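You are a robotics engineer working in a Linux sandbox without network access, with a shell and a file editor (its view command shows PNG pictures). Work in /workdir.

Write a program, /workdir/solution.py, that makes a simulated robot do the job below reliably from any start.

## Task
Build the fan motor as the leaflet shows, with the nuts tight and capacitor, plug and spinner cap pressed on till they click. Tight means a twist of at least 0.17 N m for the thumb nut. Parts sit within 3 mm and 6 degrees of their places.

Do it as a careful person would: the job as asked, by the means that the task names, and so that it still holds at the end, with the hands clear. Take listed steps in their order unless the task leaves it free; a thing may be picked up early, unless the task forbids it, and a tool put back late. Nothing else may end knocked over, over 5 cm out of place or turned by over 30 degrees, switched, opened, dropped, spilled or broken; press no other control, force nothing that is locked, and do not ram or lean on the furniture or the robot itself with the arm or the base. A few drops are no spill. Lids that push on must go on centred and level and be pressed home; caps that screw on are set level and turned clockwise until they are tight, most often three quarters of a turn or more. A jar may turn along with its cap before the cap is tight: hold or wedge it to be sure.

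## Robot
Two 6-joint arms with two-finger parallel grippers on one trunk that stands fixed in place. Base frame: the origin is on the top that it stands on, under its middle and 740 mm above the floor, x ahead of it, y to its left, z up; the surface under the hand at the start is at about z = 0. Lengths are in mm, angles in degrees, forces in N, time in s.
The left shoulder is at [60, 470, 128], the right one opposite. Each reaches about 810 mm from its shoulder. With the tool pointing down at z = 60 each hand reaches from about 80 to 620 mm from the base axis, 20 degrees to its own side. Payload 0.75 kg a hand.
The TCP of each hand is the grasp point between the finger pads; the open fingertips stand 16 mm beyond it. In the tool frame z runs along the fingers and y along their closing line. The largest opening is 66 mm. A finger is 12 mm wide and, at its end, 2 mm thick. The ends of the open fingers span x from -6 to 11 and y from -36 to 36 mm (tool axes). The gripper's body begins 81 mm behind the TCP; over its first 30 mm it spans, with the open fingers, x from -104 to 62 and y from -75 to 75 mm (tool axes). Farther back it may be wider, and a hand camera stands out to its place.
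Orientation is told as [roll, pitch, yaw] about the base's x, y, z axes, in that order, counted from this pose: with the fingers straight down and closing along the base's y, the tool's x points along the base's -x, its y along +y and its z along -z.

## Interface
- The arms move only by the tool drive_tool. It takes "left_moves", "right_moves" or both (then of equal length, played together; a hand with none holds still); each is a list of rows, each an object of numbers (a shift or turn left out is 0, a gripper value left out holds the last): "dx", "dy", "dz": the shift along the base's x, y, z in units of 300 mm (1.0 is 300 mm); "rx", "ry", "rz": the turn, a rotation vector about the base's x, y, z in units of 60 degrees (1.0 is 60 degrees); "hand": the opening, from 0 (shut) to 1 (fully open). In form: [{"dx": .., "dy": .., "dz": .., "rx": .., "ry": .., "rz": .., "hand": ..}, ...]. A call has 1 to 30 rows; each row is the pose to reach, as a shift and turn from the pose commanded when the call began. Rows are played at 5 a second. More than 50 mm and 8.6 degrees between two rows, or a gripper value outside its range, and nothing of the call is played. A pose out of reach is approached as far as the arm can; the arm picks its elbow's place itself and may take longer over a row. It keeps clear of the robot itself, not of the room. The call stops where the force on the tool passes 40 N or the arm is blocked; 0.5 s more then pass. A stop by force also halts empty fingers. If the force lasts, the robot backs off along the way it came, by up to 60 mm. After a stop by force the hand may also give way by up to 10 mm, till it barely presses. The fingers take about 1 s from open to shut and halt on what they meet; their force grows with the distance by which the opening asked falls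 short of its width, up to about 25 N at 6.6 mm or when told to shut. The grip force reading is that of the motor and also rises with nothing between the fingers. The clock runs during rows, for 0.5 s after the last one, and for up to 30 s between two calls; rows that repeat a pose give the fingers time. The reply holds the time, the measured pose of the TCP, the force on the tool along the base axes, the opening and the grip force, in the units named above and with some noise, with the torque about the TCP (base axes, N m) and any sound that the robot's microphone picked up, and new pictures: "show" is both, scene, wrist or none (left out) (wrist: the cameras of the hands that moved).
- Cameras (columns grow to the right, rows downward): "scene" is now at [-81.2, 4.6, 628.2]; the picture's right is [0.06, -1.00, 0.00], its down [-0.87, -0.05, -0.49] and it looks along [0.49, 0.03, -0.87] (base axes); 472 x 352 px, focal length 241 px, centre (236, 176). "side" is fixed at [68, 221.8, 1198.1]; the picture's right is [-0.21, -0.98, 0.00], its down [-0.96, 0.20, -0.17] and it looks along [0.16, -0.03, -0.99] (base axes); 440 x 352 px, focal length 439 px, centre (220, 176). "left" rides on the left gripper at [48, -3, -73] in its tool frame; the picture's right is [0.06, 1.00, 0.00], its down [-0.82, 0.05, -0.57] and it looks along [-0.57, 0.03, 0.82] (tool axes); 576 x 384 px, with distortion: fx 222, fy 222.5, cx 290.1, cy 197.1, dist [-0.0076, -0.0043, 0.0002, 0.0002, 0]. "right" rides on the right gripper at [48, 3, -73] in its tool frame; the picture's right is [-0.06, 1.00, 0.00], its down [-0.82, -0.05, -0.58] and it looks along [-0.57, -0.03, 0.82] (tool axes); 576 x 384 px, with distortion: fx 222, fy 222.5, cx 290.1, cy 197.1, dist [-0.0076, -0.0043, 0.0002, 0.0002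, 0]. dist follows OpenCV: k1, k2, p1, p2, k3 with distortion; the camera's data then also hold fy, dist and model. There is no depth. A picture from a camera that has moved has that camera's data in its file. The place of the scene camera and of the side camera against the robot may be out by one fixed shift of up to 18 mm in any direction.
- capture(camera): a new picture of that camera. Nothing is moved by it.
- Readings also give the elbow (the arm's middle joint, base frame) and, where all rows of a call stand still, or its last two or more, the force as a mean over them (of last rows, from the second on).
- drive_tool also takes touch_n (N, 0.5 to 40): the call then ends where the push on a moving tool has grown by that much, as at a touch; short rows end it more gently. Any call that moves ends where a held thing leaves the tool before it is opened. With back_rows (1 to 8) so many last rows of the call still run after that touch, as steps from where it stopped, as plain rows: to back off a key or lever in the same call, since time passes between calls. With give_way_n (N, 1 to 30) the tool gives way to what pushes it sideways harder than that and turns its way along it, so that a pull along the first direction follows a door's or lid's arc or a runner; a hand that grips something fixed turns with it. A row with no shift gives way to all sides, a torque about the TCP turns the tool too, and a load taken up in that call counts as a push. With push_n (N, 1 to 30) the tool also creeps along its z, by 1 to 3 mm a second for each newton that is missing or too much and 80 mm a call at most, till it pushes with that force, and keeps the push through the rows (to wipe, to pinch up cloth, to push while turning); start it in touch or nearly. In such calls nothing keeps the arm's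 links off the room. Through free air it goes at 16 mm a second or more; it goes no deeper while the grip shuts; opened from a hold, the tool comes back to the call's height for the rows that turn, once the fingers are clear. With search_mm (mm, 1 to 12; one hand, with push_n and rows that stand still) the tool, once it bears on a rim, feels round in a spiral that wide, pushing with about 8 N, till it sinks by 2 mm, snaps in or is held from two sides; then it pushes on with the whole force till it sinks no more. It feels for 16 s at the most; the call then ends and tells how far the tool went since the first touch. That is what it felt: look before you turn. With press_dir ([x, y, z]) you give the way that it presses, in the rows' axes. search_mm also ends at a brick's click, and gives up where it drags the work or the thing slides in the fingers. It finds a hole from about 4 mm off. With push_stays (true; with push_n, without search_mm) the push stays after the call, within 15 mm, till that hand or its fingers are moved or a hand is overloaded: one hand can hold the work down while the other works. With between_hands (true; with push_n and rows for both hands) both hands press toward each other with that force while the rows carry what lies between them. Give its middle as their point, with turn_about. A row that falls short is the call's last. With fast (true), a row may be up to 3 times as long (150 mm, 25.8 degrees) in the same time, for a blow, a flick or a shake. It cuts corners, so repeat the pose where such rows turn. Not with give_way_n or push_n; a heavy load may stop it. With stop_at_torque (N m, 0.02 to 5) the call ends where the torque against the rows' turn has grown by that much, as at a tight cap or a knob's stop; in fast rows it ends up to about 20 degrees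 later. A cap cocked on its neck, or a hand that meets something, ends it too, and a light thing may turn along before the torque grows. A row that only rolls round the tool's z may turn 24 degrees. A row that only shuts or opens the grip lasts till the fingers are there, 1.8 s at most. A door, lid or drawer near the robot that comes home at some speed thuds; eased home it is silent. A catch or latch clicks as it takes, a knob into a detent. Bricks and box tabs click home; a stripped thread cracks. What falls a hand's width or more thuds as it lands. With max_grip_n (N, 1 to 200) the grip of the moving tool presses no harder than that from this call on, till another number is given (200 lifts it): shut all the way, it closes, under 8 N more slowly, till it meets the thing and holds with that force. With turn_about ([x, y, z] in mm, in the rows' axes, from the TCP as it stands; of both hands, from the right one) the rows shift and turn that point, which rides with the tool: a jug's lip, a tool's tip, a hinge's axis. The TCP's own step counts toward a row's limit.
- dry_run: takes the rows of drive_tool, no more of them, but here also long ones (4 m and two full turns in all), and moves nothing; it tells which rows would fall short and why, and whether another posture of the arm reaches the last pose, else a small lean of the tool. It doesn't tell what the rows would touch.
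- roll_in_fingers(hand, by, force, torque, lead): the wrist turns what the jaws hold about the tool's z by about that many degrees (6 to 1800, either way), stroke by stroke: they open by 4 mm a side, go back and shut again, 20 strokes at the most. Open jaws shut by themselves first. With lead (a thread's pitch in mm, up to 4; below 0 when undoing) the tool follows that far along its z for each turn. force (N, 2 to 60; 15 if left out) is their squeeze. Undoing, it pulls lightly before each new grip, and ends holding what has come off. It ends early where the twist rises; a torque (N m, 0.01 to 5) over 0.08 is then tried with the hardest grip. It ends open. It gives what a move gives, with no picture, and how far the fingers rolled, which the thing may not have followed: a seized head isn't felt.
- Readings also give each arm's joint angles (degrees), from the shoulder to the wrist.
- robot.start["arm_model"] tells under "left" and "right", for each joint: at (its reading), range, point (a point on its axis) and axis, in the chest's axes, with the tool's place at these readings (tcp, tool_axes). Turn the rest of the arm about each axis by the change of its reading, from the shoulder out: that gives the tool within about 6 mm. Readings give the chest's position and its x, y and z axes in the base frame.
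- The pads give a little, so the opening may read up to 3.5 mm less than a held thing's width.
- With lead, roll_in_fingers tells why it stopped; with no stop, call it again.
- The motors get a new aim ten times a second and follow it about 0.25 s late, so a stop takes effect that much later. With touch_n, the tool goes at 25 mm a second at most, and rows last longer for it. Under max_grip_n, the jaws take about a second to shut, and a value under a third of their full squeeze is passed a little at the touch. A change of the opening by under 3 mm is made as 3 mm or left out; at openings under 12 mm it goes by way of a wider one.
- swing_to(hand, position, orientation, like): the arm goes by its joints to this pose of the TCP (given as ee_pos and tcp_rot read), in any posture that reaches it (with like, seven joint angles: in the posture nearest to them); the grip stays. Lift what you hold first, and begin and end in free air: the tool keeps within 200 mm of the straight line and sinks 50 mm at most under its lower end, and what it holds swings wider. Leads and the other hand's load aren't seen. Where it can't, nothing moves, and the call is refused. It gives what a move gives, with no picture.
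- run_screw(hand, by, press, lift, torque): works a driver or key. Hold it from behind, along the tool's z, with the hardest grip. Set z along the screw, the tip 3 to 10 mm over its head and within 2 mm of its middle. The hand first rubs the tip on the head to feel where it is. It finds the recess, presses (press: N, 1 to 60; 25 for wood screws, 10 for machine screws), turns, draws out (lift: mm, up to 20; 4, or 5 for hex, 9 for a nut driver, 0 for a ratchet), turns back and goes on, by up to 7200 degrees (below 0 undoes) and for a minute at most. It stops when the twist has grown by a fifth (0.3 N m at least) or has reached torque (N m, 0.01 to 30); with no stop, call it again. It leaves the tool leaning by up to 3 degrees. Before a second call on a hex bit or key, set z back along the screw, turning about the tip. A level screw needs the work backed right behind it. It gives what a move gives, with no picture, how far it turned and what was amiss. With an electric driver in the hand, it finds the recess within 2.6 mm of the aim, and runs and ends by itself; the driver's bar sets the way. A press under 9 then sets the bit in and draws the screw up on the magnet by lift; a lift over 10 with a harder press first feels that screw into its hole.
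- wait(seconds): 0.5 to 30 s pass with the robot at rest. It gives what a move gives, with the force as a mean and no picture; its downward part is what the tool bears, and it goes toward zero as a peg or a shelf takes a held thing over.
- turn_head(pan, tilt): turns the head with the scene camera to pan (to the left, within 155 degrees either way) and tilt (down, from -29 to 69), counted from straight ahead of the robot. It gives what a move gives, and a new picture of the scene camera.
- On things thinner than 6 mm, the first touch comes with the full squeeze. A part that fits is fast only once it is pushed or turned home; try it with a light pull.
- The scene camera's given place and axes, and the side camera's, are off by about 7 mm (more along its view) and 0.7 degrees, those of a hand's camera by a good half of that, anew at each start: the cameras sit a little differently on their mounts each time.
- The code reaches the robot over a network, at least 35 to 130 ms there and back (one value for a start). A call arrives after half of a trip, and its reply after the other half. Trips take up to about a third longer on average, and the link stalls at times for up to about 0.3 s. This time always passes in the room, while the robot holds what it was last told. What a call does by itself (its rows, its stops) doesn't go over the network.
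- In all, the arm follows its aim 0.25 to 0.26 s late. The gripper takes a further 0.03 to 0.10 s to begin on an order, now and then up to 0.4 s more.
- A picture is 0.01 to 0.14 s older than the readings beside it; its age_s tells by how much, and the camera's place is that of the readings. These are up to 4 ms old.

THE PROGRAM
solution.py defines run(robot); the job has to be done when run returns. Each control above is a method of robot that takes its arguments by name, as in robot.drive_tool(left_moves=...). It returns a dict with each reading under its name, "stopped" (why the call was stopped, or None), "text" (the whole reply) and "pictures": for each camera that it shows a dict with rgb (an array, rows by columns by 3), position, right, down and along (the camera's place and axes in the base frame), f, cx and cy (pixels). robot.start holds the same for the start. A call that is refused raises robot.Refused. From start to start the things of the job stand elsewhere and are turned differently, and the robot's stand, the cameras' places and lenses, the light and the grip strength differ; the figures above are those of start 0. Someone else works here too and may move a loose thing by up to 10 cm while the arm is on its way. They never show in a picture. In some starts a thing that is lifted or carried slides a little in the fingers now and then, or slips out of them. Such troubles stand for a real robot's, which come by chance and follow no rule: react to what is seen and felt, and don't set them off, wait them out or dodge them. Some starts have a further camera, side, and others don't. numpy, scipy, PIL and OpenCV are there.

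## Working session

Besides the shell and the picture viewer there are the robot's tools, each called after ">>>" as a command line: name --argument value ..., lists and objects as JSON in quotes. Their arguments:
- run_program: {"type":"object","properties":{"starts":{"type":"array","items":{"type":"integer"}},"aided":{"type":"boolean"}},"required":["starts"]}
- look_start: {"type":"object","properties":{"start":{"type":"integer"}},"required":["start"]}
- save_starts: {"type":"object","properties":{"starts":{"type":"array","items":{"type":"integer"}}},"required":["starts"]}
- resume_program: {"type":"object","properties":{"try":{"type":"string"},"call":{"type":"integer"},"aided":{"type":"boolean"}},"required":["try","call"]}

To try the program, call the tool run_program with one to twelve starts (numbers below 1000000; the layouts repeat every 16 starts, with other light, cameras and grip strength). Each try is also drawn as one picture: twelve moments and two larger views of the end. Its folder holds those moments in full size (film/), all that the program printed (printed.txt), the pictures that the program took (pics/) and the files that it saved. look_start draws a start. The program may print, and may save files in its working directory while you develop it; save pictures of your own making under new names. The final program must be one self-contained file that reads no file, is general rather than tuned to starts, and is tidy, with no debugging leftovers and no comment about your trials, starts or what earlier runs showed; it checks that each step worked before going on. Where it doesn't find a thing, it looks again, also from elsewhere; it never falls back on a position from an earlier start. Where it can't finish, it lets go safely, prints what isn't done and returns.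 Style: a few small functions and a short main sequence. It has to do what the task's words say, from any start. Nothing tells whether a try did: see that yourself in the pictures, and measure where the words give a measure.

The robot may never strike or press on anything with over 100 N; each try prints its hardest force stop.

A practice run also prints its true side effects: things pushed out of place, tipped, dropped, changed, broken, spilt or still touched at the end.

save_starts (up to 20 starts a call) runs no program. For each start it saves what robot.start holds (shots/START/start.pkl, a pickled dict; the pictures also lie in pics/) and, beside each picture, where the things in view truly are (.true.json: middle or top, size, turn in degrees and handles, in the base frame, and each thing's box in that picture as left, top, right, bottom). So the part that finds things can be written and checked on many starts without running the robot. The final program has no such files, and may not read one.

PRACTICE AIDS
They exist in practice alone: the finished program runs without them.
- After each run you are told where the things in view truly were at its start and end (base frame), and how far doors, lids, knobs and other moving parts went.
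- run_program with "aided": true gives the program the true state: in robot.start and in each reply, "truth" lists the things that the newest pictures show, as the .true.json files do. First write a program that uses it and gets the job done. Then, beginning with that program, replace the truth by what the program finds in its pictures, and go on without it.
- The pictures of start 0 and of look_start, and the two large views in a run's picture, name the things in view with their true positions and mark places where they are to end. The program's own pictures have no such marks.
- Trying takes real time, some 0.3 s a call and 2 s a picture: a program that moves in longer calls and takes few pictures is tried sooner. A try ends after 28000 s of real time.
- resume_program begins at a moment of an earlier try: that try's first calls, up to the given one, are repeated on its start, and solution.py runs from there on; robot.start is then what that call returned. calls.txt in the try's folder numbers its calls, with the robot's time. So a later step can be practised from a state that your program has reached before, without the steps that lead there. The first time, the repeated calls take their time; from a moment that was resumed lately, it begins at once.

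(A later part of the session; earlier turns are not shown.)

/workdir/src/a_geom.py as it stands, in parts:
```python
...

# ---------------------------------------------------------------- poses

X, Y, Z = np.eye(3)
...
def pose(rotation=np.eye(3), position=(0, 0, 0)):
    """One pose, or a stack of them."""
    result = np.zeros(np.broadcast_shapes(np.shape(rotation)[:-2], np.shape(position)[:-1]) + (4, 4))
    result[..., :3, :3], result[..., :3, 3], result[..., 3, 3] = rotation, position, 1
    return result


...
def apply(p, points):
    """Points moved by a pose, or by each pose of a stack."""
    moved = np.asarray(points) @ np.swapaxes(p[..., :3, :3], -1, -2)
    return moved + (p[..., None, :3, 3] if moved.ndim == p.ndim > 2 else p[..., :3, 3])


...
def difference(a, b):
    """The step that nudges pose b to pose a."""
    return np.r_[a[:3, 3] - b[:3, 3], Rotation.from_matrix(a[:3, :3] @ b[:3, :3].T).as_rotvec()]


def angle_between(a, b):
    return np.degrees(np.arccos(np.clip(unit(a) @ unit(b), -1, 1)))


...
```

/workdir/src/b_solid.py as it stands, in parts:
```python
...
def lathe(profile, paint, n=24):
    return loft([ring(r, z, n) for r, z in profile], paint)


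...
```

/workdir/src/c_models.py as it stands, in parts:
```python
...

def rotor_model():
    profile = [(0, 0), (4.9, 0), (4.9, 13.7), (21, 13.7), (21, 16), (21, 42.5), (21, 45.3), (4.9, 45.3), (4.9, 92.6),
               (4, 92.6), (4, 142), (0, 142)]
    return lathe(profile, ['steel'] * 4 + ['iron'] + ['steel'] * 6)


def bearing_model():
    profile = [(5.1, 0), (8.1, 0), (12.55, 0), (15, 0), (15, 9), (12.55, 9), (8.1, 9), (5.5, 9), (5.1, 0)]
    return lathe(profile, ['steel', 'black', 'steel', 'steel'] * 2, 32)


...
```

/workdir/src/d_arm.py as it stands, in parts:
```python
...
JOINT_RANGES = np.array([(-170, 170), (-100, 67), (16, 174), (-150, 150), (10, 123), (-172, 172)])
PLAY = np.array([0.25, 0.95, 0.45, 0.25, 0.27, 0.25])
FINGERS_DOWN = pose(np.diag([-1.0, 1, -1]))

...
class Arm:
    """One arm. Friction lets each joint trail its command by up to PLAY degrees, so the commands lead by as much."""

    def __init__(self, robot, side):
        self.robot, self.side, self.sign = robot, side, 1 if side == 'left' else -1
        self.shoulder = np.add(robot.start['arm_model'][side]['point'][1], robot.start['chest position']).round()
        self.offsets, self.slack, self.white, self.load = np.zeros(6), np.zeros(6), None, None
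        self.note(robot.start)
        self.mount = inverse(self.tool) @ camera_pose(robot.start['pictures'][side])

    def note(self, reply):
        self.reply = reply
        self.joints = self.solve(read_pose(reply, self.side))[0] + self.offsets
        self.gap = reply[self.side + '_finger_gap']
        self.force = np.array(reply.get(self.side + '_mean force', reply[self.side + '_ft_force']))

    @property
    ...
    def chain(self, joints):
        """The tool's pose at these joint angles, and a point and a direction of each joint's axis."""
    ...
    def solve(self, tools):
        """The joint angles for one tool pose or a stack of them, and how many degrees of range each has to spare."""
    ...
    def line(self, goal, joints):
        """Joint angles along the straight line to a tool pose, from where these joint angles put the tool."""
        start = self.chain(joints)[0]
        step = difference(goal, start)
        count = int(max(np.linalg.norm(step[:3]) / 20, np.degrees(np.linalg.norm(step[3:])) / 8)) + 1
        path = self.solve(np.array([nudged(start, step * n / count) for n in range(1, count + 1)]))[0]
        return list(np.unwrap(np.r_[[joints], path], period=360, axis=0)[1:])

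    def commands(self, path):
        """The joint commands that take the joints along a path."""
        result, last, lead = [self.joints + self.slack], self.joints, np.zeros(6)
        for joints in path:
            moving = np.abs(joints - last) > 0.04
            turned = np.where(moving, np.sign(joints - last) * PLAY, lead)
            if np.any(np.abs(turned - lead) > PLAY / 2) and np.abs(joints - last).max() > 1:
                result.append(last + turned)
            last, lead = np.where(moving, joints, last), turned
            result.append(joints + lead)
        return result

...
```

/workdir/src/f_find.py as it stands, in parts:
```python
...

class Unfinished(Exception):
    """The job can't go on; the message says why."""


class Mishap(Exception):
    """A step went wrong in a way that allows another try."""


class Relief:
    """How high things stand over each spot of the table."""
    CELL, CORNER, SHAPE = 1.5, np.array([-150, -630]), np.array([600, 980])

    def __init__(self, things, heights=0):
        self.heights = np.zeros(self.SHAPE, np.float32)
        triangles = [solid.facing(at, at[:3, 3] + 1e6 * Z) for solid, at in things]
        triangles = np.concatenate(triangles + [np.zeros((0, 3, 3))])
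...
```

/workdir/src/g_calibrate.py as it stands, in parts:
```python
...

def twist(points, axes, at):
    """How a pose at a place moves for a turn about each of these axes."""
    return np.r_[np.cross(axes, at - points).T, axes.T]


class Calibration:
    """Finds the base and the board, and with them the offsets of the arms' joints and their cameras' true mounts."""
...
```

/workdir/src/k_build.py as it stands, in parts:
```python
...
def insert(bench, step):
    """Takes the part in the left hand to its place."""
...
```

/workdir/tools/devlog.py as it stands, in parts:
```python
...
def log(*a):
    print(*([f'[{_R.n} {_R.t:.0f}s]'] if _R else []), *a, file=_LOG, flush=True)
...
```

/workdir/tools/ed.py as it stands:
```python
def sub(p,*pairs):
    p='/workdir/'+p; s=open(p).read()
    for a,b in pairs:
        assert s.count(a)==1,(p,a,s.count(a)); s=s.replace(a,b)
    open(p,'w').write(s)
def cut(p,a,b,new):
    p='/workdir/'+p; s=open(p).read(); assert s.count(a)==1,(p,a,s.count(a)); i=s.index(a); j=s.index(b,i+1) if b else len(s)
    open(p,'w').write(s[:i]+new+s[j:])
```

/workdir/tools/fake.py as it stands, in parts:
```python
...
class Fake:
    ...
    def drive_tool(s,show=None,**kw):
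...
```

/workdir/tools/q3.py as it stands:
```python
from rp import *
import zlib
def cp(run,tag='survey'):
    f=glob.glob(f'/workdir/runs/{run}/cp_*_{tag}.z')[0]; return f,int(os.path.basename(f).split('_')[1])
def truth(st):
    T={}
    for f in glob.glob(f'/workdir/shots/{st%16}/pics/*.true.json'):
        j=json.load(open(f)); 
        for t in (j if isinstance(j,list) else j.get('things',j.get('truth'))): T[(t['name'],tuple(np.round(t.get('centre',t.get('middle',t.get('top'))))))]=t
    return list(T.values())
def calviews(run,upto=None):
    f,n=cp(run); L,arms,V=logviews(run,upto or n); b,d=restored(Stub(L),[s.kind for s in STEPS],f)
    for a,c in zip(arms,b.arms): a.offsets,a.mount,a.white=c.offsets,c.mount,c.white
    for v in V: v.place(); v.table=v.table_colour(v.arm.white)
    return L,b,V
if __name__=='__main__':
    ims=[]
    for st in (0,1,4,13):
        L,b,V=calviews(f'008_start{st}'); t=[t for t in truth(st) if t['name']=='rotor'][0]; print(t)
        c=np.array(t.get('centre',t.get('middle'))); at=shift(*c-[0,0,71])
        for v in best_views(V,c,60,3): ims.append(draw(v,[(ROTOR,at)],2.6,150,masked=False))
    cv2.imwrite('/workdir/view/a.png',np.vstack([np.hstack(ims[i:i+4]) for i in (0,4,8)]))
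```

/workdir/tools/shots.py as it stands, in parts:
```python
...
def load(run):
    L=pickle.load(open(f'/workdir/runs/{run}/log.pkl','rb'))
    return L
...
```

```bash
cd /workdir; cp -r src src_old2; python3 - <<'EOF'
import sys; sys.path.insert(0,'tools')
from ed import *
cut('src/c_models.py',"def rotor_model():","def bearing_model():",'''def rotor_model():
    body = [(4.9, 13.2), (20.8, 13.2), (20.8, 16), (20.8, 41.8), (20.8, 43.2), (20.4, 44.2), (19.6, 44.8), (18.6, 45), (4.9, 45)]
    shaft = [(4.9, 92.6), (4, 92.6), (4, 141), (3.7, 141.6), (3, 142), (0, 142)]
    return lathe([(0, 0), (4.9, 0), *body, *shaft], ['steel'] * 4 + ['iron'] + ['grey'] * 5 + ['steel'] * 6)


''')
sub('src/f_find.py',('''class Unfinished(Exception):
    """The job can't go on; the message says why."""


class Mishap(Exception):
    """A step went wrong in a way that allows another try."""


''',''))
sub('src/a_geom.py',('''# ---------------------------------------------------------------- poses
''','''
class Unfinished(Exception):
    """The job can't go on; the message says why."""


class Mishap(Exception):
    """A step went wrong in a way that allows another try. If a part went missing, the spot is where it last was."""

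    def __init__(self, message, spot=None):
        super().__init__(message)
        self.spot = spot


# ---------------------------------------------------------------- poses
'''),('''def angle_between(a, b):''','''def twist(points, axes, at):
    """How a pose at a place moves for a turn about each of these axes."""
    return np.r_[np.cross(axes, at - points).T, axes.T]


def angle_between(a, b):'''))
sub('src/g_calibrate.py',('''def twist(points, axes, at):
    """How a pose at a place moves for a turn about each of these axes."""
    return np.r_[np.cross(axes, at - points).T, axes.T]


''',''))
sub('src/d_arm.py',("PLAY = np.array([0.25, 0.95, 0.45, 0.25, 0.27, 0.25])\n",'''# Degrees that each joint sags for a mm of lever of the elbow, the wrist and the tool, and that it trails unloaded.
SAG = np.array([(0, 0, 0), (7, 14, 11), (0, 11, 3), (0, 0, 21), (0, 0, 21), (0, 0, 0)]) / 1e4
FRICTION = np.array([0.18, 0.42, 0.25, 0.18, 0.2, 0.25])
SHOULDER, ROLL = np.eye(6)[[1, 5]]
'''),('''    """One arm. Friction lets each joint trail its command by up to PLAY degrees, so the commands lead by as much."""''',
'''    """One arm. Its joints sag under their commands and trail them as they move, so the commands lead by as much."""'''),
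('''        self.offsets, self.slack, self.white, self.load = np.zeros(6), np.zeros(6), None, None
        self.note(robot.start)
''','''        self.offsets, self.white, self.load, self.held_gap = np.zeros(6), None, None, 0
        self.note(robot.start)
        self.lead = self.lead_for(self.joints, 0)
'''),("""        self.force = np.array(reply.get(self.side + '_mean force', reply[self.side + '_ft_force']))
""","""        self.push = reply[self.side + '_ft_force'][2]
"""))
cut('src/d_arm.py',"    def commands(self, path):",None,'''    def lead_for(self, joints, ways):
        """How far the command lies from these joint angles while each joint moves up (1) or down (-1) or rests (0)."""
        tool, pivots, axes = self.chain(joints)
        levers = np.cross(axes[:, None], np.array([pivots[2], pivots[3], tool[:3, 3]]) - pivots[:, None]) @ -Z
        sag = np.sum(SAG * levers, axis=1)
        return ways * (FRICTION + 0.45 * np.abs(sag)) - sag

    def commands(self, path, speed):
        """Joint commands, one for each row, that take the joints along a path at so many mm a second, and the way
        that each joint moves last. The first command only takes up the friction."""
        result, ways = [], np.zeros(6)
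        for last, joints in zip([self.joints, *path], path):
            turned = np.where(np.abs(joints - last) > 0.05, np.sign(joints - last), ways)
            if not result or np.any(turned != ways):
                result.append(last + self.lead_for(last, 0.7 * turned))
            ways, gone = turned, difference(self.chain(joints)[0], self.chain(last)[0])
            count = int(max(np.linalg.norm(gone[:3]) / (speed / 5), np.degrees(np.linalg.norm(gone[3:])) / 7.5)) + 1
            result += list(np.linspace(result[-1], joints + self.lead_for(joints, ways), count + 1)[1:])
        return result, ways

    def send(self, commands, opening=None, **options):
        """One call that plays joint commands, or none; tells whether it was stopped."""
        poses = [self.chain(joints - self.offsets)[0] for joints in [self.joints + self.lead, *commands]]
        steps = [difference(goal, poses[0]) / np.repeat([300, np.pi / 3], 3) for goal in poses[1:]]
        rows = [dict(zip(('dx', 'dy', 'dz', 'rx', 'ry', 'rz'), step.tolist())) for step in steps] or [{}, {}]
        if opening is not None:
            rows = [dict(row, hand=min(opening / 66, 1)) for row in rows]
        command = commands[-1] if len(commands) else self.joints + self.lead
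        self.note(self.robot.drive_tool(**{self.side + '_moves': rows}, **options))
        stopped = self.reply['stopped'] or ''
        self.lead = 0 * self.lead if 'the measured one' in stopped else command - self.joints
        if self.load and self.gap < self.held_gap - 3:
            load, self.load = self.load, None
            raise Mishap(f'the {load.kind.name} slipped out of the fingers', apply(self.tool @ load.at, load.kind.middle))
        return bool(stopped)

    def drive(self, path, speed=200, touching=False, show='none', **options):
        """Takes the joints along a path and tells whether they were stopped. A move through free air also shows how
        far the commands truly lead."""
        commands, ways = self.commands(path, speed)
        if 'touch_n' in options:
            self.send([commands.pop(0)])
        commands += commands[-1:] * (show != 'none')
        for first in range(0, len(commands), 20):
            if self.send(commands[first:first + 20], show=show if first + 20 >= len(commands) else 'none', **options):
                self.lead = self.lead_for(self.joints, ways) if self.lead.any() else self.lead
                return True
        if not touching:
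            self.lead += np.where(ways, 0.6 * (self.lead_for(self.joints, ways) - self.lead), 0)
            self.lead = self.lead.clip(self.lead_for(self.joints, -1.4), self.lead_for(self.joints, 1.4))
        return False

    def move(self, goal, **options):
        """A straight line to a tool pose."""
        return self.drive(self.line(goal, self.joints), **options)

    def feel(self, goal, force=10, speed=25):
        """A straight line to a tool pose that ends where the hand bears on something; tells whether it does."""
        free = self.push
        for _ in range(3):
            if not self.move(goal, touching=True, touch_n=force, speed=speed) or self.push > free + force / 2:
                break
        return self.push > free + force / 2

    def grip(self, opening, **options):
        self.send([], opening, **options)

    def trim(self, goal, point, tolerance):
        """Works off what friction leaves of the way to a tool pose, as seen at a point in the tool's axes. Small
        errors go by the shoulder and the wrist alone, whose moves scatter least."""
        used, scale = [1, 3, 4, 5], np.array([1, 1, 1, 50])
        for number in range(8):
            tool, pivots, axes = self.chain(self.joints)
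            here = apply(tool, point)
            slopes = twist(pivots, axes, here)[[0, 1, 2, 5]][:, used] * scale[:, None]
            step = np.linalg.solve(slopes, np.r_[apply(goal, point) - here, difference(goal, tool)[5]] * scale)
            sizes = np.abs(step) * np.linalg.norm(slopes, axis=0)
            needed = sizes > np.maximum(tolerance * (1 + number / 7), [1, 0, 0, 0])
            log('    trim off', apply(goal, point) - here, 'tilt', difference(goal, tool)[3:] * 57.3, 'lead', self.lead - self.lead_for(self.joints, 0), 'push', self.push)
            if not needed.any():
                return
            if sizes[1:3].max() > 2.5:
                self.move(goal, speed=40)
            else:
                self.drive([self.joints + np.degrees(step * needed) @ np.eye(6)[used]])

    def dipped(self, joints, mm):
        """The joint angles at which a turn of the shoulder alone has lowered the tool by so many mm."""
        return joints + SHOULDER * np.degrees(mm / np.linalg.norm((self.chain(joints)[0][:3, 3] - self.shoulder)[:2]))
''')
EOF
python3 - <<'EOF'
import sys; sys.path.insert(0,'/workdir/tools')
from q3 import *
for st in (0,1,8):
    j=json.load(open(f'/workdir/shots/{st}/pics/000_scene.true.json')); print(str(j)[:300])
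EOF
grep -c . /workdir/runs/008_start8/dev.txt; ls /workdir/runs/008_start{8,13,4}/cp*
```

```text
{'time_s': 0.0, 'things': [{'name': 'motor bearing', 'centre': [335.0, -163.0, 17.0], 'size': [30.0, 30.0, 9.0], 'yaw': -141.0, 'tilt': 0, 'foot_top_z': [12.0, 21.0], 'box': [291, 147, 301, 156]}, {'name': 'stator yoke', 'centre': [187.0, 283.0, 13.0], 'size': [104.0, 104.0, 26.0], 'yaw': 146.0, 'ti
{'time_s': 0.0, 'things': [{'name': 'motor bearing', 'centre': [453.0, 52.0, 5.0], 'size': [30.0, 30.0, 9.0], 'yaw': -93.0, 'tilt': 0, 'foot_top_z': [0.0, 9.0], 'box': [236, 130, 243, 137]}, {'name': 'stator yoke', 'centre': [159.0, 297.0, 13.0], 'size': [104.0, 104.0, 26.0], 'yaw': -92.0, 'tilt': 0
{'time_s': 0.0, 'things': [{'name': 'motor bearing', 'centre': [446.0, 87.0, 10.0], 'size': [30.0, 30.0, 9.0], 'yaw': -175.0, 'tilt': 21, 'foot_top_z': [-1.0, 20.0], 'box': [237, 176, 244, 182]}, {'name': 'stator yoke', 'centre': [246.0, 366.0, 13.0], 'size': [104.0, 104.0, 26.0], 'yaw': -73.0, 'til
149
/workdir/runs/008_start13/cp_128_s10.z
/workdir/runs/008_start13/cp_72_survey.z
/workdir/runs/008_start13/cp_97_s9.z
/workdir/runs/008_start4/cp_82_survey.z
/workdir/runs/008_start8/cp_107_s1.z
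/workdir/runs/008_start8/cp_125_s2.z
/workdir/runs/008_start8/cp_75_survey.z
```

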